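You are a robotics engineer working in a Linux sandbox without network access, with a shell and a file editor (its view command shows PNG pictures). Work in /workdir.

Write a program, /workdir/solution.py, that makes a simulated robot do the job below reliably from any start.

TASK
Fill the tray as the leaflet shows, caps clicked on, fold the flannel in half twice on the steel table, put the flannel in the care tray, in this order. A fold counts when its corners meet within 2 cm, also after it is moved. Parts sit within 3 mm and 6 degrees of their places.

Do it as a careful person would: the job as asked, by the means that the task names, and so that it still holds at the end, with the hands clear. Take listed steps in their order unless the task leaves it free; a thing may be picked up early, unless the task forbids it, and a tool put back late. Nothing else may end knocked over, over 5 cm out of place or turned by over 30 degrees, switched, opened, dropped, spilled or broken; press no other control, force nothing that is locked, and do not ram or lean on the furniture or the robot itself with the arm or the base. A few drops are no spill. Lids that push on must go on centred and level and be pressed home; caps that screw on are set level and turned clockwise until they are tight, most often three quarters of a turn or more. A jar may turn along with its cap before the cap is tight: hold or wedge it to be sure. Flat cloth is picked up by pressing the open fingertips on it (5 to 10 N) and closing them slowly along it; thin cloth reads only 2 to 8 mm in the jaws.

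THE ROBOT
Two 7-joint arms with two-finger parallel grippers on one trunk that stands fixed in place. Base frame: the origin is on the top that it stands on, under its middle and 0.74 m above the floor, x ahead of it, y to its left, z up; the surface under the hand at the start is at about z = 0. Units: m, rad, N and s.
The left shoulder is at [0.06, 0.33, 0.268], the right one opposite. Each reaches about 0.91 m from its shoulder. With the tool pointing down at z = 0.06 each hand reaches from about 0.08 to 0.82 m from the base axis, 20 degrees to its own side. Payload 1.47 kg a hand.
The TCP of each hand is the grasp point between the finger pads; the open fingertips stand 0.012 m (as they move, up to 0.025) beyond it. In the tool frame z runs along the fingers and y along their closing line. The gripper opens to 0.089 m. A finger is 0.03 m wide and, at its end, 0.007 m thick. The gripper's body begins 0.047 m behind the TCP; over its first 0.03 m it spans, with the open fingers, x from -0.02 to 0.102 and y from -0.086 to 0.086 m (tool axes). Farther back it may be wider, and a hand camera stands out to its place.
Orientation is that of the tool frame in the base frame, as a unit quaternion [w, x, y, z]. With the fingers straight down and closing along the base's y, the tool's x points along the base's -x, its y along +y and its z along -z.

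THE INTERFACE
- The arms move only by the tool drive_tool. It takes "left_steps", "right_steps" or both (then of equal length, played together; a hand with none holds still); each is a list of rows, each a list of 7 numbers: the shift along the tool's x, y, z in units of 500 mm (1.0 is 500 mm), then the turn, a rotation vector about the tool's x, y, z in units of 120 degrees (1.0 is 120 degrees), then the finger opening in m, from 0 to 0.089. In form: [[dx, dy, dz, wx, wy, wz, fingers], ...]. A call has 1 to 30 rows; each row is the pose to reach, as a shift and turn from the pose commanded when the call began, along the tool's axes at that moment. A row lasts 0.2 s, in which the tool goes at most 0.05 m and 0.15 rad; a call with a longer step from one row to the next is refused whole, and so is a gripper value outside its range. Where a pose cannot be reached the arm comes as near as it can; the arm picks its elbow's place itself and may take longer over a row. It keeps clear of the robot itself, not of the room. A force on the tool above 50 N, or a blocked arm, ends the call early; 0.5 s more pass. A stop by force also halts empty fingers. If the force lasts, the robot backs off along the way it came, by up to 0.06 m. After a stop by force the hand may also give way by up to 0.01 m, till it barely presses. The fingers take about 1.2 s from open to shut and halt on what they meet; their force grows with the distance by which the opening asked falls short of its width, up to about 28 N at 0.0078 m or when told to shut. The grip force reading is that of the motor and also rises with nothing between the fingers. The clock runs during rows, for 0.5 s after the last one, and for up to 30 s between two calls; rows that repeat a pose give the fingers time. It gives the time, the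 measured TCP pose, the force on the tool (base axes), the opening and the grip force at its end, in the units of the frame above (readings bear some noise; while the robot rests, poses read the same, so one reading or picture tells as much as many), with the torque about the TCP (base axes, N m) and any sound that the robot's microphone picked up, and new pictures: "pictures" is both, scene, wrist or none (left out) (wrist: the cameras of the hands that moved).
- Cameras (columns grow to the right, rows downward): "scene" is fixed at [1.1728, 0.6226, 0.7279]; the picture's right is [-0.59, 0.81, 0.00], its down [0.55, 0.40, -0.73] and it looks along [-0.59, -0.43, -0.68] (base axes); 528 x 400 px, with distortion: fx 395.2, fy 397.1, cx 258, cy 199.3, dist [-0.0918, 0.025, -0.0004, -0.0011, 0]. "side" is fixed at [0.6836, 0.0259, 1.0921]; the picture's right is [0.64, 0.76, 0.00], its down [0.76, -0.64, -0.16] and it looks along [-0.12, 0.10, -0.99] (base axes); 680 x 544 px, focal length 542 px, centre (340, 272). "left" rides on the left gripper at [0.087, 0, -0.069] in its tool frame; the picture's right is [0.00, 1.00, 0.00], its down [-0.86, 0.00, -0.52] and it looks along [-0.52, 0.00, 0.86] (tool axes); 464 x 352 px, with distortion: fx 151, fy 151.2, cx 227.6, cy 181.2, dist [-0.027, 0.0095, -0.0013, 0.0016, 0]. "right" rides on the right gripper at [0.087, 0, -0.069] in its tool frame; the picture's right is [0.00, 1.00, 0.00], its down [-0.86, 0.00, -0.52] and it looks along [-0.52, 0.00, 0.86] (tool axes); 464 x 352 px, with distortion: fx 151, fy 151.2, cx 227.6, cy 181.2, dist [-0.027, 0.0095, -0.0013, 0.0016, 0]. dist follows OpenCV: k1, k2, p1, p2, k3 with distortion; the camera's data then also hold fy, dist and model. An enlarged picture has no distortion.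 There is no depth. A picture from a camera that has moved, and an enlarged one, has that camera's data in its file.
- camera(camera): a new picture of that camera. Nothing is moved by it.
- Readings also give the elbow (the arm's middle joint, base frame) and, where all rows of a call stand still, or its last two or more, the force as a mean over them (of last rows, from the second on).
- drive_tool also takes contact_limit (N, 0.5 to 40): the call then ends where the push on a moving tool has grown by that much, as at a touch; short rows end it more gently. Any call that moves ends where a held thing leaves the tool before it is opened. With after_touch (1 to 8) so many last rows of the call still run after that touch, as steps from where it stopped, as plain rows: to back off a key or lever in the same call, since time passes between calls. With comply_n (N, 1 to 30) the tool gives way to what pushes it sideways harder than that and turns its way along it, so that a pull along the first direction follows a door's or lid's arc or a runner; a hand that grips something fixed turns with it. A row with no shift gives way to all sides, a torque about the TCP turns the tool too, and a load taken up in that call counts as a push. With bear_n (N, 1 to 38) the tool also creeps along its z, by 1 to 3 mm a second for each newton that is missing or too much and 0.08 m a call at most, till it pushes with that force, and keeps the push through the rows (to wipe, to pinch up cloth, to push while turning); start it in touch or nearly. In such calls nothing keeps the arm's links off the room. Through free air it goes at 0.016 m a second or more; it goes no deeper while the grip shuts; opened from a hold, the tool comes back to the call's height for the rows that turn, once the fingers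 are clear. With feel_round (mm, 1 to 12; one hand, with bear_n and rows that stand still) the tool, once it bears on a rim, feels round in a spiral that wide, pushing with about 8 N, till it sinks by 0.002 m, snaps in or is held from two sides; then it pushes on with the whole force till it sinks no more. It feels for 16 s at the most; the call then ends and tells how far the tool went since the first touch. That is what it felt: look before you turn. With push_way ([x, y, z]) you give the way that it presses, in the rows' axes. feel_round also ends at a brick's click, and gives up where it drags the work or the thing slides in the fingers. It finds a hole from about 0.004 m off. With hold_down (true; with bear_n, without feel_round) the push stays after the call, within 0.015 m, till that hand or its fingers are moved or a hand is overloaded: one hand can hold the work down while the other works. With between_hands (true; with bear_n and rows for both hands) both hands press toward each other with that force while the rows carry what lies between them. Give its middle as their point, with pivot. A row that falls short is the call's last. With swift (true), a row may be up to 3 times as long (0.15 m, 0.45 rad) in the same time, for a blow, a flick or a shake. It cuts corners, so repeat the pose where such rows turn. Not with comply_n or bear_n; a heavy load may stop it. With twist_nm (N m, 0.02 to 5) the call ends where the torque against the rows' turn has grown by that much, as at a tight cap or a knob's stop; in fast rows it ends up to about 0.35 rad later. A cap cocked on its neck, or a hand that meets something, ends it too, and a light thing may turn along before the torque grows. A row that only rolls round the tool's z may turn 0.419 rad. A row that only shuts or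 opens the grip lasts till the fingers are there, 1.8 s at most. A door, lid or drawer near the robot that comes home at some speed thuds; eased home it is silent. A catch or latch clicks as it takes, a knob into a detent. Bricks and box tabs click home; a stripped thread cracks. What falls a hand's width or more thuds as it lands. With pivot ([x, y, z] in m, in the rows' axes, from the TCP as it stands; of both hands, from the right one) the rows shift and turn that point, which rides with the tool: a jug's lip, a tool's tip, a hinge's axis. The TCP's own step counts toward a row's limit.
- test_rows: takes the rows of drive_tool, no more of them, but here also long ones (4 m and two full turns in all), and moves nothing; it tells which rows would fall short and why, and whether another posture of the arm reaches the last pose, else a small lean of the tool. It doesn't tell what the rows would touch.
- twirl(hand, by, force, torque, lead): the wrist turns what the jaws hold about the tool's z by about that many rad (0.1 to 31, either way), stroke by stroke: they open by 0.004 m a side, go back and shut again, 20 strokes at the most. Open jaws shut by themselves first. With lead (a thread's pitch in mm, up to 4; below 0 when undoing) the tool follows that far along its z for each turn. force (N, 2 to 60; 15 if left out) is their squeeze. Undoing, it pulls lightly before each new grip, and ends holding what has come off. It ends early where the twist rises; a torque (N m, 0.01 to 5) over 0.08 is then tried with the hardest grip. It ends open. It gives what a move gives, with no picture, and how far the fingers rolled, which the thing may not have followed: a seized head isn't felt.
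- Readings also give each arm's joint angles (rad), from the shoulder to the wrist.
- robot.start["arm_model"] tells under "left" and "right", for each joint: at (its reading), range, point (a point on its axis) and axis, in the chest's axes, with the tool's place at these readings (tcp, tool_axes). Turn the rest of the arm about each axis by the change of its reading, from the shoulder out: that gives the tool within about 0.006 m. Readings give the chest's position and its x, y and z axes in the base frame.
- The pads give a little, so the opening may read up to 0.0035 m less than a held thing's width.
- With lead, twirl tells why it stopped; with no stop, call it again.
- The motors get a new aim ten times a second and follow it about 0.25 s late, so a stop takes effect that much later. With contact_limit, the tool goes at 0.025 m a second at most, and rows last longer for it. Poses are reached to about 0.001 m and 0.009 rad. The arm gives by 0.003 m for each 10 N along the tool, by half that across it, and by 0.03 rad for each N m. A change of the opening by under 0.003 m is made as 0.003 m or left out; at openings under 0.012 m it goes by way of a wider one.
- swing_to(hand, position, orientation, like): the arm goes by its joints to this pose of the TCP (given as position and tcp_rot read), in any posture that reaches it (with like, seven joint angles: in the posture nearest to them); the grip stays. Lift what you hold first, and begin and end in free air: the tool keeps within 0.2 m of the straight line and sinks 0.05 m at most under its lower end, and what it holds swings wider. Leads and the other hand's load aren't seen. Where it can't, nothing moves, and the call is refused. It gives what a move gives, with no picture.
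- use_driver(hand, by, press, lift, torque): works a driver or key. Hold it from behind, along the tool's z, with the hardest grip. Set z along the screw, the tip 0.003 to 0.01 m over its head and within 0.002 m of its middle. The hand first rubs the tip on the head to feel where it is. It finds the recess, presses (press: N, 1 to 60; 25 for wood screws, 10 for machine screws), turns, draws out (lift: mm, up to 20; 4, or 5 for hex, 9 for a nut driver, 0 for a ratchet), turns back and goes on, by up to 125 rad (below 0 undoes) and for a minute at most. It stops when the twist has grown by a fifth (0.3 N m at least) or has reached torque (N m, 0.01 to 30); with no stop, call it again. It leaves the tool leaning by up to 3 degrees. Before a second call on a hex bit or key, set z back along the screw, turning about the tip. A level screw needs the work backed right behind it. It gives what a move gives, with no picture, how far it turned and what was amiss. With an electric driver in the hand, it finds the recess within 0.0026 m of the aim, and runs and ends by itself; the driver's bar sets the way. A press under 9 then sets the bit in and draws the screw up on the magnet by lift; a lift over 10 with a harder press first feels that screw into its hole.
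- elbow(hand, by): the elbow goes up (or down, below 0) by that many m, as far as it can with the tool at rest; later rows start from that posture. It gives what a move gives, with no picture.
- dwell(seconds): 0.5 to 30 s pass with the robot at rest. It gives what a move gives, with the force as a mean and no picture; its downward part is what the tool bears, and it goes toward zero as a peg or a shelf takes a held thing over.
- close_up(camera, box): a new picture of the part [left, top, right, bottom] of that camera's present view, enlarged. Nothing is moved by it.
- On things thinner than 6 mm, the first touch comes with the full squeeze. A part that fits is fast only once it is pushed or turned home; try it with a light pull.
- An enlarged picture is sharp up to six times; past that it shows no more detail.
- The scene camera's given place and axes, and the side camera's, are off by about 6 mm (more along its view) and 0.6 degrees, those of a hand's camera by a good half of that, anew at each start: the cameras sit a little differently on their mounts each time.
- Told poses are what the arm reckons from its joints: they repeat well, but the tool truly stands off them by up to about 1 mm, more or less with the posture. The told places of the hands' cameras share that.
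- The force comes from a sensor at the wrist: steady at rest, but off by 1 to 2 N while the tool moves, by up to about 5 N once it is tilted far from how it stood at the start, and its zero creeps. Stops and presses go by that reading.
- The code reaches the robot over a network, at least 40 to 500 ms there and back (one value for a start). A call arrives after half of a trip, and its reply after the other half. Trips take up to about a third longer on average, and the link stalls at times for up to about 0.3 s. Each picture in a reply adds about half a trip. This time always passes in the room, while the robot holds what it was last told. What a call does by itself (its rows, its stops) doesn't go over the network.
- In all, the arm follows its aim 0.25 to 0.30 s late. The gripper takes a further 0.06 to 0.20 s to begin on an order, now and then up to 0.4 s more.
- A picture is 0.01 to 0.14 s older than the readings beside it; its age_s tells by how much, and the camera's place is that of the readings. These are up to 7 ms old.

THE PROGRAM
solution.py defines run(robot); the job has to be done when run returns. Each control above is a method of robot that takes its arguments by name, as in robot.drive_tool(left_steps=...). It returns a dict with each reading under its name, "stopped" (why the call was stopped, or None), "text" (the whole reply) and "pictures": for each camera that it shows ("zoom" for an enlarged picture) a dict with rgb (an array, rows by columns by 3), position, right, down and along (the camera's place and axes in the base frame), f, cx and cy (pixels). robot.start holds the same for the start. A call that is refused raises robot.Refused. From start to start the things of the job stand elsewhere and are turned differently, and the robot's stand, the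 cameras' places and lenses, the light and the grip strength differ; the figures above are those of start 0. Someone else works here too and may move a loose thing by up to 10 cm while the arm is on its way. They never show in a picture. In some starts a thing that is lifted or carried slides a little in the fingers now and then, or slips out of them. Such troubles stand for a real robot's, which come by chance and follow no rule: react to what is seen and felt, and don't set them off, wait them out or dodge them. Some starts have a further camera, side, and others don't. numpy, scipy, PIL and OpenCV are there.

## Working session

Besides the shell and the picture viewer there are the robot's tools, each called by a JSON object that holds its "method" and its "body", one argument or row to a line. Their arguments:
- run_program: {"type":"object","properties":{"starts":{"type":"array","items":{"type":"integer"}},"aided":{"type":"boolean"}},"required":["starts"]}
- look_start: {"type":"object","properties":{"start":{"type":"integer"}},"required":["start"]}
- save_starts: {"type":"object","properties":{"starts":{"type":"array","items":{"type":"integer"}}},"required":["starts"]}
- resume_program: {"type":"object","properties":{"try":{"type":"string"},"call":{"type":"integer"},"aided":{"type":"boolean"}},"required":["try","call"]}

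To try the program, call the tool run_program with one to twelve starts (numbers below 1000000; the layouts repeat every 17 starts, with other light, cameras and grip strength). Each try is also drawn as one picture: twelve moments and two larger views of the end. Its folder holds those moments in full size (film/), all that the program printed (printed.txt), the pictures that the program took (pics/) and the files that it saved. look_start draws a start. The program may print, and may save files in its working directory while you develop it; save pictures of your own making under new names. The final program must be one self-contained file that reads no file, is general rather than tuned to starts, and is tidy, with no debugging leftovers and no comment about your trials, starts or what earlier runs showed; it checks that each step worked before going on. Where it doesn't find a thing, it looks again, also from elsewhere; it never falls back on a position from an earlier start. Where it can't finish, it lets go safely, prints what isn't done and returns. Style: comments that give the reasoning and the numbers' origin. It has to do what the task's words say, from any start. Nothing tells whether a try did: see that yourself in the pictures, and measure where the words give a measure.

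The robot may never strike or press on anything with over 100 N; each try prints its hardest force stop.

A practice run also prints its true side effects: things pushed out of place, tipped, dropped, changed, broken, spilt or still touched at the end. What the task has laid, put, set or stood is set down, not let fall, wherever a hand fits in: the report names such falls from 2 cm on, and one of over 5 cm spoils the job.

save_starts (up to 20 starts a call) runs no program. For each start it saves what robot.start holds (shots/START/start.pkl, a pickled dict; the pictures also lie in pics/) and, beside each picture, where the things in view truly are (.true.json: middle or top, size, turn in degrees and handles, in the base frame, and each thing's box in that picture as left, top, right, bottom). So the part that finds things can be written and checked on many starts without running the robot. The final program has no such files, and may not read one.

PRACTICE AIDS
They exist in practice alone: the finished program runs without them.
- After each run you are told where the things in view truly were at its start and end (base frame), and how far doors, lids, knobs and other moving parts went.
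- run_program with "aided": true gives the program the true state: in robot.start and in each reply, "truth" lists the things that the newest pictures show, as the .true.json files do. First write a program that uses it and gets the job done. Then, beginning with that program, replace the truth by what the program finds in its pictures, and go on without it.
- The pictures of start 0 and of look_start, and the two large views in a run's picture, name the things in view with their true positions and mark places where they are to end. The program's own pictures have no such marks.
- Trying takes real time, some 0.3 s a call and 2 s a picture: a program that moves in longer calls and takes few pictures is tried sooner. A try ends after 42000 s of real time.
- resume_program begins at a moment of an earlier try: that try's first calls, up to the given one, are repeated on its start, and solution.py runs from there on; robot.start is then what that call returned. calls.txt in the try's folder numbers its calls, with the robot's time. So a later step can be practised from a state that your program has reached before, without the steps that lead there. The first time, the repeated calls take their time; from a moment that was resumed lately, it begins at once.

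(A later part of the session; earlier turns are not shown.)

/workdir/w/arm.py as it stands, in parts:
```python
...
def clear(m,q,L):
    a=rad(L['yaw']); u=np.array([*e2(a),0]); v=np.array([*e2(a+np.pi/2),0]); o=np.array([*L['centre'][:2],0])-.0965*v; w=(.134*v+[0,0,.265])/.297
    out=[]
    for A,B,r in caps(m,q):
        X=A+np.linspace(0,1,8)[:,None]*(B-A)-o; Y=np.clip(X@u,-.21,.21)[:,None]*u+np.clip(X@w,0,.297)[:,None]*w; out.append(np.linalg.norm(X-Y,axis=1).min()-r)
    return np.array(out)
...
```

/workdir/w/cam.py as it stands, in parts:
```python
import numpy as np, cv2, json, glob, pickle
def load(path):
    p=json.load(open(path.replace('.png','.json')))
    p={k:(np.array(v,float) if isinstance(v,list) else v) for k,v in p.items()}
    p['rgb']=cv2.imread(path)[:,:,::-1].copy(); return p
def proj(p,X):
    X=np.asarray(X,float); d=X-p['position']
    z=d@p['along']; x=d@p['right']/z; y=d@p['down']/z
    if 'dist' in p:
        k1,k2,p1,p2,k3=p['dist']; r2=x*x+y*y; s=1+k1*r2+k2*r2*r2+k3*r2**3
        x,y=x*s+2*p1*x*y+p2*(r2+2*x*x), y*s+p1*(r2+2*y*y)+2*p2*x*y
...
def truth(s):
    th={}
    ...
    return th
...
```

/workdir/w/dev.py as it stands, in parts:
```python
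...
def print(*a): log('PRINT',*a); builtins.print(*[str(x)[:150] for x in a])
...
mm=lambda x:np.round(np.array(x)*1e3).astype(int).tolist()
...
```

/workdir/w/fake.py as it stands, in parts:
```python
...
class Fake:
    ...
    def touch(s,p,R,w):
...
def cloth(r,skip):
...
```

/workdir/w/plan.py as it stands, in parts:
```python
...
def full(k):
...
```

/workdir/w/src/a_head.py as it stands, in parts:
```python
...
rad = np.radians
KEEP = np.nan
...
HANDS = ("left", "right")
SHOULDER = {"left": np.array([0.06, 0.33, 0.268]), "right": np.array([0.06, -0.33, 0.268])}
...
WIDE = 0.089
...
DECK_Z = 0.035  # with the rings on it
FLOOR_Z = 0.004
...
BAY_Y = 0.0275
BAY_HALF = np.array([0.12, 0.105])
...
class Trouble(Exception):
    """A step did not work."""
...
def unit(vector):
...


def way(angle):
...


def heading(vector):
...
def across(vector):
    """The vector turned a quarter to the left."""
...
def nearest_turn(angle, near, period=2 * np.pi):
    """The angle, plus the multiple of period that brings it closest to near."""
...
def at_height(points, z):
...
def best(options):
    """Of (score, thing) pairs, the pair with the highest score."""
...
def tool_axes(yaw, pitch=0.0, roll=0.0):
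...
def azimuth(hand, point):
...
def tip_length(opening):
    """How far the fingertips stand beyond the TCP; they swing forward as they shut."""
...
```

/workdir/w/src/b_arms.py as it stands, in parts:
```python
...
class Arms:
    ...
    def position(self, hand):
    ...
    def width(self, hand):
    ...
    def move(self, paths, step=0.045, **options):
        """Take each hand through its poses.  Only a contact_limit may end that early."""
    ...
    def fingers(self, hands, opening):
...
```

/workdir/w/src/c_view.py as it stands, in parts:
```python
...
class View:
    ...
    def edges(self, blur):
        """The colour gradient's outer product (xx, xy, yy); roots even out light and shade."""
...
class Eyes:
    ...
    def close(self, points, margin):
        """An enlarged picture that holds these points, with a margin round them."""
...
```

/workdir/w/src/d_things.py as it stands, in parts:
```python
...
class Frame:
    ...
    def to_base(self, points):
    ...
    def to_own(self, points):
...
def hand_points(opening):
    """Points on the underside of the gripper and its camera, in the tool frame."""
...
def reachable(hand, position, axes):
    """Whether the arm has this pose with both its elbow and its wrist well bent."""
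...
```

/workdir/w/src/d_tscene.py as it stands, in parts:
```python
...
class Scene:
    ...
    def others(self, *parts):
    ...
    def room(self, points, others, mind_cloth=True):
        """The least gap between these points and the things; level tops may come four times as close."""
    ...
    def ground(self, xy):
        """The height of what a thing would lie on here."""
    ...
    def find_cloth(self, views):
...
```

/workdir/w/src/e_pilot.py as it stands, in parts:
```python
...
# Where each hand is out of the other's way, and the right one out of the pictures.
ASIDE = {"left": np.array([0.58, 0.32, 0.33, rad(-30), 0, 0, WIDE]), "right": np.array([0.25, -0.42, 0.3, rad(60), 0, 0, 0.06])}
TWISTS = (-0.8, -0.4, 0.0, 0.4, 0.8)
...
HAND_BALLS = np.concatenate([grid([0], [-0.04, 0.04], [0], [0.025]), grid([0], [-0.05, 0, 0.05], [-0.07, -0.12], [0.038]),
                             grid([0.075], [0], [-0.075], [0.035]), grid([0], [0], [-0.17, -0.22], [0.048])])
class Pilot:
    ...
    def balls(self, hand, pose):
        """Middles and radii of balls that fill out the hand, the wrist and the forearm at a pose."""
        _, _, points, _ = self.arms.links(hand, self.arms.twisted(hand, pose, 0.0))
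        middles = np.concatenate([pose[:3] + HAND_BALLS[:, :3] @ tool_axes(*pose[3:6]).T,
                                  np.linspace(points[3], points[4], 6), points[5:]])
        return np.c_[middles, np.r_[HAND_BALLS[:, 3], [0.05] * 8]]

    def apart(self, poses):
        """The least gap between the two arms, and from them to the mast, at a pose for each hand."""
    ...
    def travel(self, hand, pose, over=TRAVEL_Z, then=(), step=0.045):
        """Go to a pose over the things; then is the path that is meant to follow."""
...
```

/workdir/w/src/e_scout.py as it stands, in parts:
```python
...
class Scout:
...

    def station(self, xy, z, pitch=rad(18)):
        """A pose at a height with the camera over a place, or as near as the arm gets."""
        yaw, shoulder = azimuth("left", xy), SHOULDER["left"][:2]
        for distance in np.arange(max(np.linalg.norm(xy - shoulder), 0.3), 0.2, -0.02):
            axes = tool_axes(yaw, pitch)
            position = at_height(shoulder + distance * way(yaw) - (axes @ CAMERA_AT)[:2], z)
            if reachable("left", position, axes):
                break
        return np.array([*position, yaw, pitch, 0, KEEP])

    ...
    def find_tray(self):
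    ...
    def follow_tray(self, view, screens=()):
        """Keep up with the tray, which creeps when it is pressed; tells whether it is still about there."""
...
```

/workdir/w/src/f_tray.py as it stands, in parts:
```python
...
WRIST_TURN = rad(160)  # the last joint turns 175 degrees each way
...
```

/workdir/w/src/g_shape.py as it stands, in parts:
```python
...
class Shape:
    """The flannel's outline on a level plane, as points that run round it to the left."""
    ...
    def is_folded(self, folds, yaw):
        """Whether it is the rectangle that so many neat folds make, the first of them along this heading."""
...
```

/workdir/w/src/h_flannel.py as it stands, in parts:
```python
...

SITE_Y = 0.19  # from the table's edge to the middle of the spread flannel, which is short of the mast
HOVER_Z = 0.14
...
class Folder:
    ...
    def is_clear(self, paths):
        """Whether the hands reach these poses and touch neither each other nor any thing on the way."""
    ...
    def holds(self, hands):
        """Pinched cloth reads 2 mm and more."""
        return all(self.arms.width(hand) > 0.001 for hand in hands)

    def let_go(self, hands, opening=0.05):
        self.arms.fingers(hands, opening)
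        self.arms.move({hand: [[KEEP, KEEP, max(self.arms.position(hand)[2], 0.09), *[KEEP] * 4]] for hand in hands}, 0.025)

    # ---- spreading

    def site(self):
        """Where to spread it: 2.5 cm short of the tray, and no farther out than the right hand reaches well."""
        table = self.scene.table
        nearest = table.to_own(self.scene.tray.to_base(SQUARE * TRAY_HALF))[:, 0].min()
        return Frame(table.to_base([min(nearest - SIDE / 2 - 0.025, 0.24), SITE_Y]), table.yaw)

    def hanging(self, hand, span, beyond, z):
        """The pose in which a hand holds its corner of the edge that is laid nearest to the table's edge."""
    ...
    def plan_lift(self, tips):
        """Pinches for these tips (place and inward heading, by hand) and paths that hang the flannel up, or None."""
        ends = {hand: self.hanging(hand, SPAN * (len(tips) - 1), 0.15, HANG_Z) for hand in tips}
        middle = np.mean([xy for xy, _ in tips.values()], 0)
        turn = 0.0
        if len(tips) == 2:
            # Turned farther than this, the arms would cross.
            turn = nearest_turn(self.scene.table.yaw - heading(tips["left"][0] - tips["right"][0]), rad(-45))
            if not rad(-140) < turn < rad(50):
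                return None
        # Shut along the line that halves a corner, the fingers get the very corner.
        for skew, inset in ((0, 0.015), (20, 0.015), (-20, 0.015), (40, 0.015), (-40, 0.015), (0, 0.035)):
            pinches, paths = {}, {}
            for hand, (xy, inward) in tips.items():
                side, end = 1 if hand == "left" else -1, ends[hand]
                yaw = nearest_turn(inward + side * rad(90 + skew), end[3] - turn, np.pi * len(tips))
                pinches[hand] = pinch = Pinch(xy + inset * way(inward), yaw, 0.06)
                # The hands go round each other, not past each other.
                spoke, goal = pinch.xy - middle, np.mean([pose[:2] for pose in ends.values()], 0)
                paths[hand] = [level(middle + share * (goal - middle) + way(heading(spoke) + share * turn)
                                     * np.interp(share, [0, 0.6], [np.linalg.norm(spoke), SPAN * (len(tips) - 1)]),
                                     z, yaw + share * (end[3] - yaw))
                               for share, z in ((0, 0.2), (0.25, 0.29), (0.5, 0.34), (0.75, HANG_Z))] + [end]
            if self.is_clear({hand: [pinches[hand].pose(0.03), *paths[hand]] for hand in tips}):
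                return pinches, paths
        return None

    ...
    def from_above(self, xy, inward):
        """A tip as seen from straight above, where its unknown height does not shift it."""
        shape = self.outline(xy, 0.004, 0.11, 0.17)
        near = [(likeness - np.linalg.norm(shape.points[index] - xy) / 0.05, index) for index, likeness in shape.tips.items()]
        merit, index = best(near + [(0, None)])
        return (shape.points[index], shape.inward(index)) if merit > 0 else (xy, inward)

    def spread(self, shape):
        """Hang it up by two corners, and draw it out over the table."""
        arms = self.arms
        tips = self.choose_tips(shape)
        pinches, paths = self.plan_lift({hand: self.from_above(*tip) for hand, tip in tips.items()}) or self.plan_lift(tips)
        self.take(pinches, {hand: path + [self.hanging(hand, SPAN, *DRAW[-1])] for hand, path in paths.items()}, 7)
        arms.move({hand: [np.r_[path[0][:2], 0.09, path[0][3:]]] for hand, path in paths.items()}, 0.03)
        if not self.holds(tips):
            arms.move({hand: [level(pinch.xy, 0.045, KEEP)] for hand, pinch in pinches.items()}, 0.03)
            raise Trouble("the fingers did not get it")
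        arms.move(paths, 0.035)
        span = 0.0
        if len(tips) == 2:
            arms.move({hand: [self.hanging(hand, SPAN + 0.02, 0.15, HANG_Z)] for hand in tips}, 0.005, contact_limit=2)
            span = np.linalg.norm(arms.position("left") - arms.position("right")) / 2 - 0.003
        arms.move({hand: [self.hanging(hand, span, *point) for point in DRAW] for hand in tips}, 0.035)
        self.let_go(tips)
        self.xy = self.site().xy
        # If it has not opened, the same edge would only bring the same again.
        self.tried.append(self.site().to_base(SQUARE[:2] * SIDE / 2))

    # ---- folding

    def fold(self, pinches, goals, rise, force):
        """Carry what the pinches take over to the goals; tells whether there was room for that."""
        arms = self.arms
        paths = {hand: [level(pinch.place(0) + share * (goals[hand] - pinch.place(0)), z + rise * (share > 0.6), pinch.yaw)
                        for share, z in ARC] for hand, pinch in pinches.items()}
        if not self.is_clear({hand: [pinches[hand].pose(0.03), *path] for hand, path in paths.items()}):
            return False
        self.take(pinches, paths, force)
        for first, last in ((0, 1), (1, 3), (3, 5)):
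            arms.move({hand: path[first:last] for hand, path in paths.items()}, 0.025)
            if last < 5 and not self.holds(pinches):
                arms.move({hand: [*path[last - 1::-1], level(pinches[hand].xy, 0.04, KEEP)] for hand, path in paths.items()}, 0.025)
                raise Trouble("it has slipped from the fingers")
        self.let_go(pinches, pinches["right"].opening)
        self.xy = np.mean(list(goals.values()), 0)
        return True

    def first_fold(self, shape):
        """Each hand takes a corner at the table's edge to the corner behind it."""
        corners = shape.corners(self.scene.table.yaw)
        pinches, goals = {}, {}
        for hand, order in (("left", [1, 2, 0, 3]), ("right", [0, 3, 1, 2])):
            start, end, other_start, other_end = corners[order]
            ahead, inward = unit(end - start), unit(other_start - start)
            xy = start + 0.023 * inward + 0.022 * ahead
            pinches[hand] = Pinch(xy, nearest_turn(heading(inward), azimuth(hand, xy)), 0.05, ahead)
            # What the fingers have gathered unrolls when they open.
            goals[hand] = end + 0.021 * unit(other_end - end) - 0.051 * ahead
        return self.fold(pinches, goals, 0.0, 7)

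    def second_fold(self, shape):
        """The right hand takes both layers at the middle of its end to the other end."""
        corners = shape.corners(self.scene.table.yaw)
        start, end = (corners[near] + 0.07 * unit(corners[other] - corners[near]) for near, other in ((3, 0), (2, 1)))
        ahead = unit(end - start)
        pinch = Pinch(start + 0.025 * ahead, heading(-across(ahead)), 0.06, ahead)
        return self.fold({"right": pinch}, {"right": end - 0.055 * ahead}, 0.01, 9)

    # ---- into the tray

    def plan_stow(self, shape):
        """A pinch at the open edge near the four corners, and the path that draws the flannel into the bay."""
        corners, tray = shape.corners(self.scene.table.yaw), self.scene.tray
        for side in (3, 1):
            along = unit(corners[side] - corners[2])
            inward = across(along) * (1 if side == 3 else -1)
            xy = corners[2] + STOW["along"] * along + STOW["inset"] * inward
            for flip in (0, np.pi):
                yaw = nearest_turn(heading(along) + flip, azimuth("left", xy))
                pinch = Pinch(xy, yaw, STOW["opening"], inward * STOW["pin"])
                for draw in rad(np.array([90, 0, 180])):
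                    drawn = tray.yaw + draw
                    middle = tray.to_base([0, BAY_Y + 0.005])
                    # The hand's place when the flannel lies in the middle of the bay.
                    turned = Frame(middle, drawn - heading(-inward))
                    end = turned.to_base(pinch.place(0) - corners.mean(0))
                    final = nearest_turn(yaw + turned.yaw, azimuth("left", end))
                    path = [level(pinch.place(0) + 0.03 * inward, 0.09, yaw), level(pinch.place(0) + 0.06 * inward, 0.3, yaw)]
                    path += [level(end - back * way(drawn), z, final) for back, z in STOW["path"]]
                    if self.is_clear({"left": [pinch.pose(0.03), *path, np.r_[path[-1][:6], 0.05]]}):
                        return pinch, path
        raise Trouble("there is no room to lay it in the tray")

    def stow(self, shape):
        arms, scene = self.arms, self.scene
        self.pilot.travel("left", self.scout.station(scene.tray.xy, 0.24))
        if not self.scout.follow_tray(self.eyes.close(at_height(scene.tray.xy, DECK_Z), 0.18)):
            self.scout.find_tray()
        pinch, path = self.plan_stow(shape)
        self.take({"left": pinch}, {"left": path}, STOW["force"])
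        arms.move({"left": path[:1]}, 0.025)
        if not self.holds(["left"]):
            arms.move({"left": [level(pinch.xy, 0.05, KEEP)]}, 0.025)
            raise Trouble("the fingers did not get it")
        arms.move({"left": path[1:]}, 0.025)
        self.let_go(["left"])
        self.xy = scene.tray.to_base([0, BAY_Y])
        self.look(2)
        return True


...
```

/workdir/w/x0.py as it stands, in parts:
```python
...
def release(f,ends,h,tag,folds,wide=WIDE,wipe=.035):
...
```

```bash
cd /workdir
python3 - <<'E'
import re
p='/workdir/w/src/h_flannel.py'; s=open(p).read()
head=s[:s.index('SITE_Y =')]
spreading=s[s.index('    # ---- spreading'):s.index('    # ---- folding')]
new=head+'''SITE_Y = 0.205  # from the table's edge to the middle of the spread flannel, which is short of the mast
HOVER_Z = 0.14
HANG_Z = 0.37  # here the flannel hangs free by two corners
SPAN = 0.115  # half the hands' distance at which its edge is still slack
LOOSE = 0.016  # the opening at which the fingers begin to let go
# Spreading: (way beyond the site, height).  The hem lands first and the rest is drawn out after it.
DRAW = ((0.195, HANG_Z), (0.165, 0.32), (-0.07, 0.08), (-0.13, 0.04))
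# Folding: (share of the way, height).  The fingers hold it 0.1 m from the fold, and stay within that.
ARC = ((0.15, 0.055), (0.42, 0.115), (0.58, 0.115), (0.88, 0.072))
# Laying the folded flannel down: (way still to go, height).  It hangs 0.14 m below the TCP and must clear the bottles.
DRAPE = ((0.12, 0.26), (0.125, 0.16), (0.115, 0.118), (0.045, 0.074))
P = dict(thick2=0.0, lay2=(0.029, 0.0), along=0.045, lay3=(0.03, 0.0))


def level(xy, z, yaw, opening=0.0):
    """A pose with the fingers straight down."""
    return np.array([*xy, z, yaw, 0, 0, opening])


@dataclass
class Pinch:
    """How a hand takes cloth, or lets it go.

    One fingertip stays on the spot.  The other sweeps inward as the fingers shut, or back as they
    open, and the hand leans to keep that one lower by drop.  With no inward, both move alike.
    """
    spot: np.ndarray
    yaw: float
    opening: float
    inward: np.ndarray = field(default_factory=lambda: np.zeros(2))
    drop: float = 0.0
    least: float = 0.0  # the opening at which the spot lies midway between the fingertips

    def pose(self, z, opening=None):
        """The pose with the spot at this height."""
        opening = self.opening if opening is None else opening
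        side = np.round(across(way(self.yaw)) @ self.inward)
        # Leaning by more than 22 degrees, the gripper's body would come down on the table.
        roll = side * np.arcsin(np.clip(self.drop / (opening + 0.007), -0.375, 0.375))
        spot = tool_axes(self.yaw, 0, roll) @ [0, side * (self.least - opening) / 2, tip_length(opening)]
        return np.r_[at_height(self.spot, z) - spot, self.yaw, 0, roll, opening]

    def low(self):
        """The pose with the fingertips about to touch."""
        return self.pose(self.drop + 0.006)

    def holding(self, z):
        return np.r_[self.pose(z, self.least)[:6], 0]


class Folder:
    """Spreads the flannel out, folds it twice and lays it in the tray."""

    def __init__(self, arms, eyes, scene, pilot, scout):
        self.arms, self.eyes, self.scene, self.pilot, self.scout = arms, eyes, scene, pilot, scout
        self.xy = None  # where the flannel is expected
        self.tried = []  # pairs of tips that did not lead to a spread flannel
        self.taken = {}  # by hand, the pinch by which it holds the flannel

    def fold_and_stow(self):
        """Look, and take the step that fits; whatever is not a neat fold of our own is spread out anew."""
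        steps = (self.first_fold, self.second_fold, self.stow)
        done = 0
        for _ in range(24):
            try:
                shape = self.look(min(done, 2))
                if done == 3 and self.is_stowed(shape):
                    return
                done = next((folds for folds in range(min(done, 2), -1, -1) if self.is_ready(shape, folds)), None)
                if done is None or not steps[done](shape):
                    done = 0
                    self.spread(shape)
                else:
                    done += 1
            except Trouble as trouble:
                print(f"Setback with the flannel: {trouble}")
                self.put_back()
        raise Trouble("it does not come out neatly")

    def is_ready(self, shape, folds):
        """Whether it has so many neat folds and lies on the table, about as it was laid."""
        corners = shape.corners(self.scene.table.yaw)
        return (shape.is_folded(folds, self.scene.table.yaw) and not self.scene.ground(shape.middle)
                and abs(nearest_turn(heading(corners[1] - corners[0]) - self.scene.table.yaw, 0)) < rad(25))

    def is_stowed(self, shape):
        tray = self.scene.tray
        return (np.all(np.abs(tray.to_own(shape.points) - [0, BAY_Y]) < BAY_HALF + 0.008)
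                and shape.is_folded(2, tray.yaw))

    def outline(self, xy, z, reach):
        """The flannel round a place, as the left camera sees it from where it is."""
        view = self.eyes.close(at_height(xy, z), reach)
        return Shape(view, view.cloth(self.scene.tray_tone), xy, z)

    def look(self, folds):
        """The whole flannel from above, with the right hand out of the way."""
        self.pilot.travel("right", ASIDE["right"])
        for _ in range(4):
            if self.xy is None:
                self.scene.find_cloth(self.scout.find_tray())
                if not self.scene.cloth.n:
                    continue
                self.xy = (self.scene.cloth.mins + self.scene.cloth.maxes) / 2
            xy, self.xy = self.xy, None
            self.pilot.travel("left", self.scout.station(xy, 0.22 if folds == 2 else 0.31, rad(15), WIDE))
            shape = self.outline(xy, 0.004 + 0.005 * folds, 0.17 if folds == 2 else 0.25)
            self.xy = shape.middle
            if shape.whole or np.linalg.norm(shape.middle - xy) < 0.015:
                return shape
        raise Trouble("it is not to be seen whole")

    def corner(self, expected, outward, aside):
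        """A corner as seen from close by; outward and aside are the ways out over its two edges."""
        x, y = np.array([outward, aside]) @ (self.outline(expected, 0.008, 0.06).points - expected).T
        end = x[(np.abs(y + 0.028) < 0.013) & (np.abs(x) < 0.03)]
        side = y[(np.abs(x - np.median(end) + 0.018) < 0.01) & (np.abs(y) < 0.02)] if len(end) else end
        if min(len(end), len(side)) < 4:
            raise Trouble("its corner is not where it was")
        return expected + np.median(end) * outward + np.median(side) * aside

    def gap(self, paths):
        """The least room that the hands have at these poses, to each other and to the things; -1 if out of reach."""
        gaps = []
        for poses in zip(*paths.values()):
            poses = dict(zip(paths, poses))
            for hand, pose in poses.items():
                axes = tool_axes(*pose[3:6])
                if abs(pose[3] - azimuth(hand, pose)) > WRIST_TURN or not reachable(hand, pose[:3], axes):
                    return -1
                gaps.append(self.scene.room(pose[:3] + hand_points(pose[6]) @ axes.T, self.scene.others(), False))
            gaps.append(self.pilot.apart({**ASIDE, **poses}))
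        return min(gaps)

    def hover(self, pinches, paths):
        """Bring the hands over their pinches; paths are what is to follow."""
        if "left" not in pinches:
            self.pilot.travel("left", ASIDE["left"], HOVER_Z)
        for hand, pinch in pinches.items():
            self.pilot.travel(hand, pinch.pose(0.1), HOVER_Z, [pinch.low(), *paths[hand]])

    def take(self, pinches, paths, force, least):
        """Press the open fingertips on the cloth, shut them slowly and go to the first pose of the paths."""
        arms = self.arms
        arms.move({hand: [pinch.pose(0.055)] for hand, pinch in pinches.items()})
        arms.move({hand: [pinch.low()] for hand, pinch in pinches.items()}, step=0.005, contact_limit=5)
        arms.move({hand: [np.full(7, KEEP)] * 5 for hand in pinches}, bear_n=force)
        heights = {hand: arms.position(hand)[2] - pinch.pose(0)[2] for hand, pinch in pinches.items()}
        self.taken = pinches
        # Shut faster than 4 mm a row, the fingertips slide over the cloth.
        arms.move({hand: [pinch.pose(heights[hand], opening) for opening in np.r_[np.arange(pinch.opening, 0, -0.004)[1:], 0, 0]]
                   for hand, pinch in pinches.items()}, bear_n=force)
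        arms.move({hand: path[:1] for hand, path in paths.items()}, 0.025)
        if min(map(arms.width, pinches)) < least:
            raise Trouble("the fingers did not get it")

    def lay(self, pinches, z):
        """Open one finger only, so that the end in the fingers falls out flat after it."""
        self.taken = {}
        self.arms.fingers(list(pinches), LOOSE)
        self.arms.move({hand: [pinch.pose(z, opening) for opening in np.r_[np.linspace(LOOSE, pinch.opening, 8)[1:], pinch.opening]]
                        for hand, pinch in pinches.items()})
        self.rise(pinches)

    def rise(self, hands):
        self.arms.move({hand: [[KEEP, KEEP, max(self.arms.position(hand)[2], 0.11), *[KEEP] * 4]] for hand in hands}, 0.025)

    def put_back(self):
        """After a setback, let down what is still held, and leave the hands open and clear."""
        arms = self.arms
        holding = {hand: pinch for hand, pinch in self.taken.items() if arms.width(hand) > 0.001}
        self.taken = {}
        for hand in set(HANDS) - set(holding):
            arms.fingers([hand], max(arms.opening[hand], 0.05))
            self.pilot.travel(hand, ASIDE[hand]) if holding else self.rise([hand])
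        if len(holding) == 1:
            arms.move({hand: [level(pinch.spot, KEEP, pinch.yaw)] for hand, pinch in holding.items()}, 0.025)
        if holding:
            arms.move({hand: [level([KEEP, KEEP], 0.055, KEEP)] for hand in holding}, 0.025, contact_limit=8)
            arms.fingers(list(holding), 0.05)
            self.rise(holding)

'''+spreading+'''    # ---- folding

    def arc(self, pinch, landing, z):
        """The path that carries what a pinch takes over to where it is let go."""
        return [level(pinch.spot + share * (landing.spot - pinch.spot), height, pinch.yaw)
                for share, height in ARC] + [landing.holding(z)]

    def first_fold(self, shape):
        """Each hand takes a far corner to the corner at the table's edge; tells whether there was room for that."""
        corners = shape.corners(self.scene.table.yaw)
        # The second fold will push the inner layer out by pi times its thickness, 21 mm.
        # Laid askew by half of that, it stands out alike at both its ends.
        askew = 0.006 * unit(corners[0] - corners[1])
        options = []
        for turn in (np.pi, 0):
            pinches, landings = {}, {}
            for hand, order in (("left", [2, 1, 3, 0]), ("right", [3, 0, 2, 1])):
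                start, end, other_start, other_end = corners[order]
                ahead, inward = unit(end - start), unit(other_start - start)
                spot = start + 0.04 * inward + 0.046 * ahead
                yaw = nearest_turn(heading(across(ahead)), heading(inward) + turn * (hand == "left"), np.pi)
                pinches[hand] = Pinch(spot, nearest_turn(yaw, azimuth(hand, spot)), 0.05, ahead)
                # The lower half is drawn along by some 7 mm.
                landings[hand] = Pinch(end + 0.04 * unit(other_end - end) - 0.038 * ahead + askew,
                                       pinches[hand].yaw, 0.075, -ahead, least=LOOSE)
            paths = {hand: self.arc(pinches[hand], landings[hand], 0.017) for hand in HANDS}
            options.append((self.gap({hand: [pinches[hand].low(), *paths[hand], landings[hand].pose(0.017)] for hand in HANDS}),
                            pinches, landings, paths))
        gap, pinches, landings, paths = best(options)
        if gap < -0.003:
            return False
        self.hover(pinches, paths)
        self.take(pinches, paths, 7, 0.002)
        self.arms.move({hand: path[1:] for hand, path in paths.items()}, 0.025)
        self.lay(landings, 0.017)
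        self.xy = [0.375, 0.375, 0.125, 0.125] @ corners
        return True

    def second_fold(self, shape):
        """The left hand takes both layers at the end by the tray to the other end; tells whether there was room."""
        corners = shape.corners(self.scene.table.yaw)
        ahead = unit(corners[0] + corners[3] - corners[1] - corners[2])
        aside = across(ahead)
        yaw = nearest_turn(heading(aside), azimuth("left", shape.middle))
        z = P["lay2"][0]

        def plan(start, end):
            pinch = Pinch(start + 0.055 * ahead - 0.07 * aside, yaw, 0.06, ahead, P["thick2"])
            # The outer layer is to end 10 mm short, and the pinch draws the corners in by 4 mm.
            landing = Pinch(end - P.get("short", 0.062) * ahead - 0.066 * aside, yaw, 0.075, -ahead, P["lay2"][1], LOOSE)
            return pinch, landing, self.arc(pinch, landing, z)

        # The stiff fold draws the lower half along, by 10 to 30 mm.
        start, end = corners[1], corners[0] + 0.02 * ahead
        pinch, landing, path = plan(start, end)
        if self.gap({"left": [pinch.low(), *path, landing.pose(z)]}) < -0.003:
            return False
        self.hover({"left": pinch}, {"left": path})
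        start = self.corner(start, -ahead, aside)
        pinch, landing, path = plan(start, end)
        self.take({"left": pinch}, {"left": path}, 9, 0.004)
        self.arms.move({"left": path[1:]}, 0.025)
        for _ in range(3):
            aim, end = end, self.corner(end, ahead, aside)
            _, landing, path = plan(start, end)
            self.arms.move({"left": path[-1:]}, 0.01)
            if np.linalg.norm(end - aim) < 0.004:
                break
        self.lay({"left": landing}, z)
        self.xy = end - 0.075 * (ahead + aside)
        return True

    # ---- into the tray

    def plan_stow(self, corner, outward):
        """The pinch at the open end of the folded flannel, the path into the bay and the landing there."""
        tray, aside = self.scene.tray, across(outward)
        spot = corner - 0.052 * outward - P["along"] * aside
        # The outer fingertip runs on the table, below the four layers, and scoops their ends up together.
        pinch = Pinch(spot, nearest_turn(heading(aside), azimuth("left", spot)), 0.056, -outward, 0.011)
        z, options = FLOOR_Z + P["lay3"][0], []
        for quarter in range(4):
            drawn = way(tray.yaw + quarter * np.pi / 2)
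            end = tray.to_base([0, BAY_Y]) + 0.022 * drawn + (0.075 - P["along"]) * across(drawn)
            landing = Pinch(end, nearest_turn(heading(across(drawn)), azimuth("left", end)), 0.064, -drawn, P["lay3"][1], LOOSE)
            path = [level(spot - back * outward, height, pinch.yaw) for back, height in ((0.025, 0.075), (0.07, 0.175), (0.1, 0.26))]
            path += [level(end - back * drawn, height, landing.yaw) for back, height in DRAPE] + [landing.holding(z)]
            gap = self.gap({"left": [pinch.low(), *path, landing.pose(z)]})
            # The bay is 3 cm longer along the row of sockets.
            options.append((min(gap, 0.012) - 0.003 * (quarter % 2) - 0.0003 * abs(landing.yaw - pinch.yaw), path, landing))
        gap, path, landing = best(options)
        return (pinch, path, landing) if gap > -0.005 else None

    def stow(self, shape):
        """Tells whether there was room for it."""
        scene = self.scene
        self.pilot.travel("left", self.scout.station(scene.tray.xy, 0.24))
        if not self.scout.follow_tray(self.eyes.close(at_height(scene.tray.xy, DECK_Z), 0.18)):
            self.scout.find_tray()
        corners = shape.corners(scene.table.yaw)
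        outward = unit(corners[0] + corners[3] - corners[1] - corners[2])
        plan = self.plan_stow(corners[0], outward)
        if plan:
            self.hover({"left": plan[0]}, {"left": plan[1]})
            plan = self.plan_stow(self.corner(corners[0], outward, across(outward)), outward)
        if not plan:
            return False
        pinch, path, landing = plan
        self.take({"left": pinch}, {"left": path}, 10, 0.008)
        self.arms.move({"left": path[1:]}, 0.025)
        self.lay({"left": landing}, FLOOR_Z + P["lay3"][0])
        self.xy = scene.tray.to_base([0, BAY_Y])
        return True
'''
new=new.replace('''Pinch(xy + inset * way(inward), yaw, 0.06)''','''Pinch(xy + inset * way(inward), yaw, 0.06)''').replace('spoke, goal = pinch.xy - middle','spoke, goal = pinch.spot - middle')
new=new.replace('''for share, z in ((0, 0.2), (0.25, 0.29), (0.5, 0.34), (0.75, HANG_Z))] + [end]
            if self.is_clear({hand: [pinches[hand].pose(0.03), *paths[hand]] for hand in tips}):''','''for share, z in ((0, 0.09), (0, 0.2), (0.25, 0.29), (0.5, 0.34), (0.75, HANG_Z))] + [end]
            if self.gap({hand: [pinches[hand].low(), *paths[hand]] for hand in tips}) > 0:''')
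new=new.replace('''        shape = self.outline(xy, 0.004, 0.11, 0.17)
''','''        self.pilot.travel("left", self.scout.station(xy, 0.17, rad(15), WIDE))
        shape = self.outline(xy, 0.004, 0.11)
''')
old=new[new.index('        self.take(pinches, {hand: path + [self.hanging'):new.index('        span = 0.0')]
new=new.replace(old,'''        self.hover(pinches, {hand: path + [self.hanging(hand, SPAN, *DRAW[-1])] for hand, path in paths.items()})
        self.take(pinches, paths, 7, 0.0012)
        arms.move({hand: path[1:] for hand, path in paths.items()}, 0.035)
''')
new=new.replace('''        self.let_go(tips)
''','''        self.taken = {}
        arms.fingers(list(tips), 0.05)
        self.rise(tips)
''')
open(p,'w').write(new)
p='/workdir/w/src/e_scout.py'; s=open(p).read()
s=s.replace('def station(self, xy, z, pitch=rad(18)):','def station(self, xy, z, pitch=rad(18), opening=KEEP):').replace('yaw, pitch, 0, KEEP])','yaw, pitch, 0, opening])')
open(p,'w').write(s)
p='/workdir/w/src/e_pilot.py'; s=open(p).read()
s=s.replace('np.array([0.25, -0.42, 0.3, rad(60), 0, 0, 0.06])','np.array([0.3, -0.56, 0.3, rad(20), 0, 0, 0.06])')
s=s.replace('''        """Middles and radii of balls that fill out the hand, the wrist and the forearm at a pose."""''','''        """Middles and radii of balls that fill out the hand, the wrist, the forearm and the shoulder at a pose."""''')
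s=s.replace('''np.linspace(points[3], points[4], 6), points[5:]])
        return np.c_[middles, np.r_[HAND_BALLS[:, 3], [0.05] * 8]]''','''np.linspace(points[3], points[4], 6), points[5:],
                                  at_height([SHOULDER[hand]] * 4, [0.04, 0.12, 0.2, 0.28])])
        return np.c_[middles, np.r_[HAND_BALLS[:, 3], [0.05] * 8, [0.07] * 4]]''')
open(p,'w').write(s)
E
sed -n '/# ---- spreading/,/# ---- folding/p' w/src/h_flannel.py | tail -32; cat w/fake.py
```

```text
                return tips
        raise Trouble("there is no room to take it")

    def from_above(self, xy, inward):
        """A tip as seen from straight above, where its unknown height does not shift it."""
        self.pilot.travel("left", self.scout.station(xy, 0.17, rad(15), WIDE))
        shape = self.outline(xy, 0.004, 0.11)
        near = [(likeness - np.linalg.norm(shape.points[index] - xy) / 0.05, index) for index, likeness in shape.tips.items()]
        merit, index = best(near + [(0, None)])
        return (shape.points[index], shape.inward(index)) if merit > 0 else (xy, inward)

    def spread(self, shape):
        """Hang it up by two corners, and draw it out over the table."""
        arms = self.arms
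        tips = self.choose_tips(shape)
        pinches, paths = self.plan_lift({hand: self.from_above(*tip) for hand, tip in tips.items()}) or self.plan_lift(tips)
        self.hover(pinches, {hand: path + [self.hanging(hand, SPAN, *DRAW[-1])] for hand, path in paths.items()})
        self.take(pinches, paths, 7, 0.0012)
        arms.move({hand: path[1:] for hand, path in paths.items()}, 0.035)
        span = 0.0
        if len(tips) == 2:
            arms.move({hand: [self.hanging(hand, SPAN + 0.02, 0.15, HANG_Z)] for hand in tips}, 0.005, contact_limit=2)
            span = np.linalg.norm(arms.position("left") - arms.position("right")) / 2 - 0.003
        arms.move({hand: [self.hanging(hand, span, *point) for point in DRAW] for hand in tips}, 0.035)
        self.taken = {}
        arms.fingers(list(tips), 0.05)
        self.rise(tips)
        self.xy = self.site().xy
        # If it has not opened, the same edge would only bring the same again.
        self.tried.append(self.site().to_base(SQUARE[:2] * SIDE / 2))

    # ---- folding
"offline tray world: kinematics, crude contact, painter renderer"
import sys,pickle,os,time; sys.path.insert(0,'/workdir/w'); import numpy as np, cv2
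from scipy.spatial.transform import Rotation as Rot
from cam import truth,proj
from dat import lib,NAME
G=lib(); globals().update({k:G[k] for k in 'Part Tray Leaflet Scene UP SIZES SQUARE TRAY_HALF BAY_HALF BAY_Y DECK_Z SEAT_Z FLOOR_Z at_height circle replace hand_points tip_length unit way'.split()})
RGB=dict(red=(170,35,30),orange=(230,110,30),yellow=(220,185,40),blue=(35,75,180),white=(225,222,215))
CLOTH=[]
class Fake:
    class Refused(Exception): pass
    def __init__(s,k,seed=0,pdrop=0):
        s.start=pickle.load(open(f'/workdir/shots/{k}/start.pkl','rb')); T=truth(k); s.now=dict(s.start); s.rng=np.random.default_rng(seed); s.pdrop=pdrop; s.n=0
        s.w=Scene(); s.w.tray=Tray(np.array(T['care tray']['centre'][:2]),np.radians(T['care tray']['yaw'])); L=T['leaflet']; y=np.radians(L['yaw'])
        s.w.leaflet=Leaflet(np.array(L['centre'][:2])-.0965*way(y+np.pi/2),y); s.edge=np.array(T['steel table']['top'][:2])@way(np.radians(135))-.375
        s.parts={}
        for (c,kd),n in NAME.items():
            p=np.array(T[n]['centre'][:2]) if n in T else np.array([.8,.1]); s.parts[f'{c} {kd}']=Part(c,kd,at_height(p,0))
        s.heap=np.array(T['flannel']['own_corners'])[[0,1,2,3]]; s.held=None; s.snapped=set(); s.mount=s.rng.normal(0,.003,3); s.moved=False; s.drops=0; s.warned=0
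    def fk(s,h,q):
        m=s.start['arm_model'][h]; R=np.eye(3); t=np.array([0,0,.268]); P=[];A=[]
        for p,a,d in zip(np.array(m['point']),np.array(m['axis']),np.asarray(q)-m['at']):
            P.append(R@p+t); A.append(R@a); Q=cv2.Rodrigues(a/np.linalg.norm(a)*d)[0]; t=t+R@(p-Q@p); R=R@Q
        return R@m['tcp']+t, R@np.array(m['tool_axes']).T, np.array(P), np.array(A)
    def R(s,h): return Rot.from_quat(np.roll(s.now[h+'_tcp_rot'],-1)).as_matrix()
    def floor(s,p):
        seat=s.w.seat(p); off=np.linalg.norm((p.base-seat.base)[:2])
        if p.upright and off<.0013: return seat.base[2]
        if p.upright and off<.012: return DECK_Z if p.kind=='bottle' else SEAT_Z+SIZES[p.colour][1]
        return s.w.ground(p.middle[:2])
    def low(s,p): return min(p.base[2],p.top[2])-p.radius*np.sqrt(max(0,1-p.axis[2]**2))*(not p.upright)
    def settle(s,n,axis=None):
        p=s.parts[n]; a=p.axis if axis is None else axis; a=UP*np.sign(a[2]) if abs(a[2])>.9 else unit(a*[1,1,0]); f=s.floor(p)
        if axis is None and s.low(p)-f>.02: print('   FALL',n,round(s.low(p)-f,3))
        xy=s.w.seat(p).base[:2] if f==s.w.seat(p).base[2] else p.middle[:2]
        s.parts[n]=replace(p,axis=a,base=at_height(xy,f+(p.height/2 if a[2] else p.radius))-p.height/2*a); s.held=None
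    def place(s,p,R):
        if s.held: n,b,a=s.held; s.parts[n]=replace(s.parts[n],base=p+R@b,axis=R@a)
    def touch(s,p,R,w):
        if s.held and s.low(s.parts[s.held[0]])<s.floor(s.parts[s.held[0]]): return 'held'
        H=p+hand_points(w)@R.T
        if H[:,2].min()<-.0005: return 'table'
        if s.w.tray.distance(H).min()<-.002: return 'tray'
        for n,q in s.parts.items():
            if (not s.held or n!=s.held[0]) and np.linalg.norm(q.middle-p)<.2 and q.distance(H).min()<-.0015 and (q.holds(H).any() or q.kind=='cap'): return n
    def drive_tool(s,**kw):
        stop=None; heard=''
        for h in('left','right'):
            rows=kw.get(h+'_steps')
            if not rows: continue
            assert len(rows)<=30; p0=np.array(s.now[h+'_position']); R0=s.R(h); q=np.array(s.now[h+'_joint angles']); pp,Rp=p0,R0; w=s.now[h+'_width']; n=len(rows)
            for r in rows:
                r=np.array(r); p=p0+R0@r[:3]*.5; R=R0@Rot.from_rotvec(r[3:6]*np.radians(120)).as_matrix(); assert np.linalg.norm(p-pp)<.0501 and Rot.from_matrix(R@Rp.T).magnitude()<.151 and 0<=r[6]<=.089,(r,p-pp)
                if h=='left':
                    if s.held and r[6]>w+.002: s.settle(s.held[0])
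                    if not s.held and r[6]<w:
                        for nm,t in s.parts.items():
                            c=(np.linspace(t.base,t.top,15)-p)@R; k=(abs(c[:,0])<.017)&(abs(c[:,1])<w/2)&(c[:,2]<.025+(t.radius if not t.upright else 0))&(c[:,2]>-.01)
                            if k.any() and r[6]<2*t.radius<w: s.held=(nm,(t.base-p)@R*[1,0,1]+s.rng.normal(0,.0007,3)*[1,0,1],unit(t.axis@R*[1,0,1]))
                    w=2*s.parts[s.held[0]].radius-.001 if s.held else r[6]
                    if not s.held and kw.get('contact_limit')==8:
                        for nm,t in s.parts.items():
                            if np.linalg.norm((t.middle-pp-.025*R[:,2])[:2])<.012 and t.distance(pp+.025*R[:,2])<.005: s.parts[nm]=t.moved((p-pp)*[1,1,0])
                    if 'feel_round' in kw and s.held:
                        t=s.parts[s.held[0]]; d=(s.w.seat(t).base-t.base)*[1,1,0]
                        if np.linalg.norm(d)<.005: p=p0=p+d
                    for f in np.linspace(0,1,int(np.linalg.norm(p-pp)/.0005)+2)[1:] if 'contact_limit' in kw else [1]:
                        x=pp+f*(p-pp); s.place(x,R); t=s.touch(x,R,w)
                        if t and 'contact_limit' in kw and (p-pp)[2]<-1e-5:
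                            stop='touch'; p=x
                            if 'cap' in t and kw['contact_limit']>25 and t not in s.snapped: heard='snap'; s.snapped.add(t)
                            elif t!='held' and 'cap' not in t: print('   touched',t)
                            break
                        elif t and (p-pp)[2]<=1e-5 and kw.get('contact_limit')!=8 and np.linalg.norm(p-pp)>1e-4: print('   BUMP',t,round(s.now['t']))
                    if s.held and p[2]>.085 and s.rng.random()<s.pdrop and s.drops<3:
                        nm=s.held[0]; t=s.parts[nm]; s.drops+=1
                        for _ in range(99):
                            xy=t.middle[:2]+s.rng.normal(0,.03+_*.002,2); ring=circle(at_height(xy,.02),t.height/2+.003 if t.kind=='bottle' else t.radius+.004)[0]
                            if s.w.tray.distance(ring).min()>0 and xy@way(np.radians(135))>s.edge+.04 and s.w.leaflet.distance(ring).min()>.02 and min(o.distance(ring).min() for m,o in s.parts.items() if m!=nm)>0: break
                        s.parts[nm]=replace(t,base=at_height(xy,.1)); a=at_height(way(s.rng.uniform(0,7)),0) if t.kind=='bottle' or s.rng.random()<.4 else UP*s.rng.choice([-1,1])
                        s.settle(nm,a); heard='thud'; w=r[6]; print('   DROP',nm,s.parts[nm].middle.round(3),a.round(1))
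                else: w=r[6]
                if r[6]==0 and CLOTH: w=.004
                pp,Rp=p,R
                for _ in range(2):
                    x,Rc,P,A=s.fk(h,q); J=np.vstack([np.cross(A,x-P).T,A.T]); q=q+J.T@np.linalg.solve(J@J.T+1e-4*np.eye(6),np.r_[p-x,Rot.from_matrix(R@Rc.T).as_rotvec()])
                if (np.abs(q[[0,1,2,4,6]])>[3.05,2.03,3.05,3.05,3.05]).any() or q[3]<.1 or q[5]<.1 or P[3][2]<.14: 
                    if s.now['t']>s.warned: print('   LIMIT',h,q.round(1),round(s.now['t'])); s.warned=s.now['t']+5
                if stop: break
            s.now.update({h+'_position':p.tolist(),h+'_tcp_rot':np.roll(Rot.from_matrix(R).as_quat(),1).tolist(),h+'_width':w,h+'_joint angles':q.tolist()})
        s.now['t']+=.2*n+.7; s.now['stopped']=stop; return dict(s.now,heard=heard,text='')
    def swing_to(s,hand,position,orientation,like): s.now[hand+'_joint angles']=like; s.now['t']+=2; s.now['stopped']=None; return dict(s.now)
    def pic(s,h):
        R=s.R(h); c=dict(s.start['pictures'][h]); c.update(position=s.now[h+'_position']+R@np.array([.087,0,-.069]),right=R[:,1],down=R@np.array([-.8557,0,-.5174]),along=R@np.array([-.5174,0,.8557])); return c
    def render(s,c):
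        t=dict(c,position=c['position']+s.R('left')@s.mount); eye=t['position']; im=np.zeros((704,928,3),np.uint8); im[:]=(130,115,90); tr=s.w.tray
        def poly(P,col,hull=False):
            P=np.array(P)
            if not hull: P=np.concatenate([np.linspace(a,b,40) for a,b in zip(P,np.roll(P,-1,0))])
            z=(P-eye)@t['along']; P=P+np.maximum(.25*np.linalg.norm(P-eye,axis=1)-z,0)[:,None]*t['along']; uv=(np.clip(proj(t,P)*2+.5,-2e4,2e4)*16).astype(np.int32)
            cv2.fillPoly(im,[cv2.convexHull(uv) if hull else uv],tuple(map(float,col)),cv2.LINE_8,4)
        poly(G['Frame'](s.edge*way(np.radians(135)),np.radians(45)).to_base([[-.3,0,0],[1.1,0,0],[1.1,.75,0],[-.3,.75,0]]),(110,112,115))
        poly(s.w.leaflet.face(SQUARE[:,0]*.21,(SQUARE[:,1]>0)*.297),(215,200,175))
        box=lambda h,y,z:tr.to_base(at_height(SQUARE*h+[0,y],z)); poly(np.r_[box(TRAY_HALF,0,0),box(TRAY_HALF,0,DECK_Z)],(30,45,28),True); poly(box(TRAY_HALF,0,DECK_Z),(75,100,65)); poly(box(BAY_HALF,BAY_Y,DECK_Z),(45,65,40))
        for cl,z in SIZES.items(): poly(circle(tr.socket(cl),z[0]+.0041)[0],RGB[cl],True); poly(circle(tr.socket(cl),z[0]+.0008)[0],(20,28,18),True)
        segs=[]; poly(s.heap,(45,135,130),True)
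        for p in s.parts.values():
            rims=p.rims.copy(); rims[0,0]=p.radius
            if p.upright and p.kind=='bottle' and np.linalg.norm((p.base-s.w.seat(p).base)[:2])<.003: rims[:,1]=np.maximum(rims[:,1],DECK_Z-p.base[2])
            L=[]
            for i,((r0,z0),(r1,z1)) in enumerate(zip(rims,rims[1:])):
                white=p.kind=='bottle' and (z0>=SIZES[p.colour][3]-.0004 or (i==1 and p.colour!='white')); col=np.array(RGB['white' if white else p.colour])*(.72 if abs(r0-r1)<.0005 else 1)
                L.append((np.r_[circle(p.base+z0*p.axis,r0,p.axis)[0],circle(p.base+z1*p.axis,r1,p.axis)[0]],col,(z0+z1)/2))
            e=(eye-p.base)@p.axis; L.sort(key=lambda l:-abs(l[2]-e))
            if e>p.height: L.append((circle(p.top,rims[-1,0],p.axis)[0],RGB[p.colour] if p.kind=='cap' else (190,190,185),0))
            if e<0: L.append((circle(p.base,p.radius,p.axis)[0],RGB[p.colour],0)); L+=[(circle(p.base,p.rims[0,0],p.axis)[0],np.array(RGB[p.colour])*.65,0)]*(p.kind=='cap')
            segs.append((np.linalg.norm(p.middle-eye),L))
        for _,L in sorted(segs,key=lambda x:-x[0]):
            for P,col,_ in L: poly(P,col,True)
        im=cv2.GaussianBlur(cv2.resize(im,(464,352),interpolation=cv2.INTER_AREA).astype(np.float32),(0,0),.7)+s.rng.normal(0,2,(352,464,3)); s.n+=1; s.now['t']+=.3
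        c['rgb']=np.clip(im,0,255).astype(np.uint8); s.last=c['rgb']; return c
    def camera(s,camera): return dict(text='',pictures={camera:s.render(s.pic(camera))})
    def close_up(s,camera,box):
        c=s.pic(camera); k=464/(box[2]-box[0]); c.pop('dist'); c.pop('fy'); c.update(f=c['f']*k,cx=(c['cx']-box[0])*k,cy=(c['cy']-box[1])*k); return dict(text='',pictures={'zoom':s.render(c)})
def trace(r):
    F=G['Filler']; ch=F.check_hold
    def check(s,*a):
        h0=s.carried(); v=ch(s,*a); h=s.carried(); t=r.parts[str(h)]; r.ims.append(r.last)
        print(round(r.now['t']),h,'before',(h0.base-t.base)*1e3,'after',(h.base-t.base)*1e3,np.degrees(h.axis-t.axis),'tray',(s.scene.tray.socket(h.colour)-r.w.tray.socket(h.colour))[:2]*1e3); return v
    r.ims=[]; S=G['Scout']; rec=S.recognise; sd=F.set_down
    def recog(s,part,views,reach,*a,**k):
        o=rec(s,part,views,reach,*a,**k); part=part[0]; t=r.parts[str(part)]
        if r.drops and (o is None or len(views)>1): print('  rec',len(views),part,'true',t.axis.round(1),'guess',part.axis.round(1),(part.middle-t.middle)*1e3,'->',o and (o.axis.round(1),(o.middle-t.middle)*1e3)); r.ims.append(r.last)
        return o
    def setd(s): sd(s); print('  set down, pitch',np.degrees(s.arms.pose('left')[4]).round())
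    ch_=F.choose
    def choose(s,part,*a,**k):
        st=ch_(s,part,*a,**k)
        if st.room<-.003:
            H=st.position+hand_points(st.opening)@G['tool_axes'](st.yaw,st.pitch).T; print('  room',np.degrees([st.yaw,st.pitch]),st.room,'z',H[:,2].min(),'tray',s.scene.tray.distance(H).min(),'leaf',s.scene.leaflet.distance(H).min(),{str(o):o.distance(H).min().round(3) for o in s.scene.others(part) if o.distance(H).min()<.01})
        return st
    so=S.sort_out
    def sort(s,v):
        so(s,v)
        for n,t in r.parts.items():
            if n not in map(str,s.scene.placed) and (n not in s.scene.loose or np.linalg.norm(s.scene.loose[n].middle-t.middle)>.02): print('  sort: missed',n,t.middle.round(2),n in s.scene.loose,[round(float(q),2) for q,o in s.options if str(o)==n and np.linalg.norm(o.middle-t.middle)<.02 and q>0][:5],sorted([round(float(q),2) for q,o in s.options if str(o)==n])[-3:]); r.ims+=[x.rgb for x in v[:9:3]]
    S.sort_out=sort; F.choose=choose; S.recognise=recog; F.set_down=setd
def cloth(r,skip):
    F=G['Folder']; fs=F.fold_and_stow
    def after(name,box):
        f=getattr(F,name)
        def g(s,sh):
            o=f(s,sh); print(name,o,round(r.now['t']),s.site().xy.round(2),np.round(r.now['left_joint angles'],1),np.round(r.now['right_joint angles'],1))
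            if box: r.heap=s.site().to_base(at_height(np.array(box)+(SQUARE>0)*-np.array(box)+(SQUARE>0)*.15,0))
            return o
        setattr(F,name,g)
    after('spread',[-.15,-.15]); after('first_fold',[-.15,0]); after('second_fold',[0.001,0]); after('stow',None)
    def run(s): CLOTH.append(1); fs(s)
    F.fold_and_stow=run; ps=F.plan_stow
    def plan(s,sh): o=ps(s,sh); print('stow yaws',np.degrees([o[0].yaw,o[1][-1][3]]),s.scene.tray.to_own(o[1][-1][:2])); r.heap=r.w.tray.to_base(at_height(SQUARE*.075+[0,.03],.01)); return o
    F.plan_stow=plan
    def fill(s):
        s.scene.placed=list(G['PARTS']); s.scene.loose={}; r.parts={n:r.w.seat(p) for n,p in r.parts.items()}
    if skip: G['Filler'].fill=fill
if __name__=='__main__':
    r=Fake(int(sys.argv[1]),int(sys.argv[2]),float(sys.argv[3])); t=time.time(); len(sys.argv)>4 and trace(r); cloth(r,float(sys.argv[3])<0); G['run'](r); len(sys.argv)>4 and __import__('dat').sheet(r.ims[:12],4,'/workdir/w/m1.png',.8); cv2.imwrite('/workdir/w/m2.png',r.last[...,::-1])
    print('END',sys.argv[1:],'robot s',round(r.now['t']),'pics',r.n,'real',round(time.time()-t),'off',[n for n,p in r.parts.items() if np.linalg.norm(p.base-r.w.seat(p).base)>.002],'snapped',len(r.snapped))
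```

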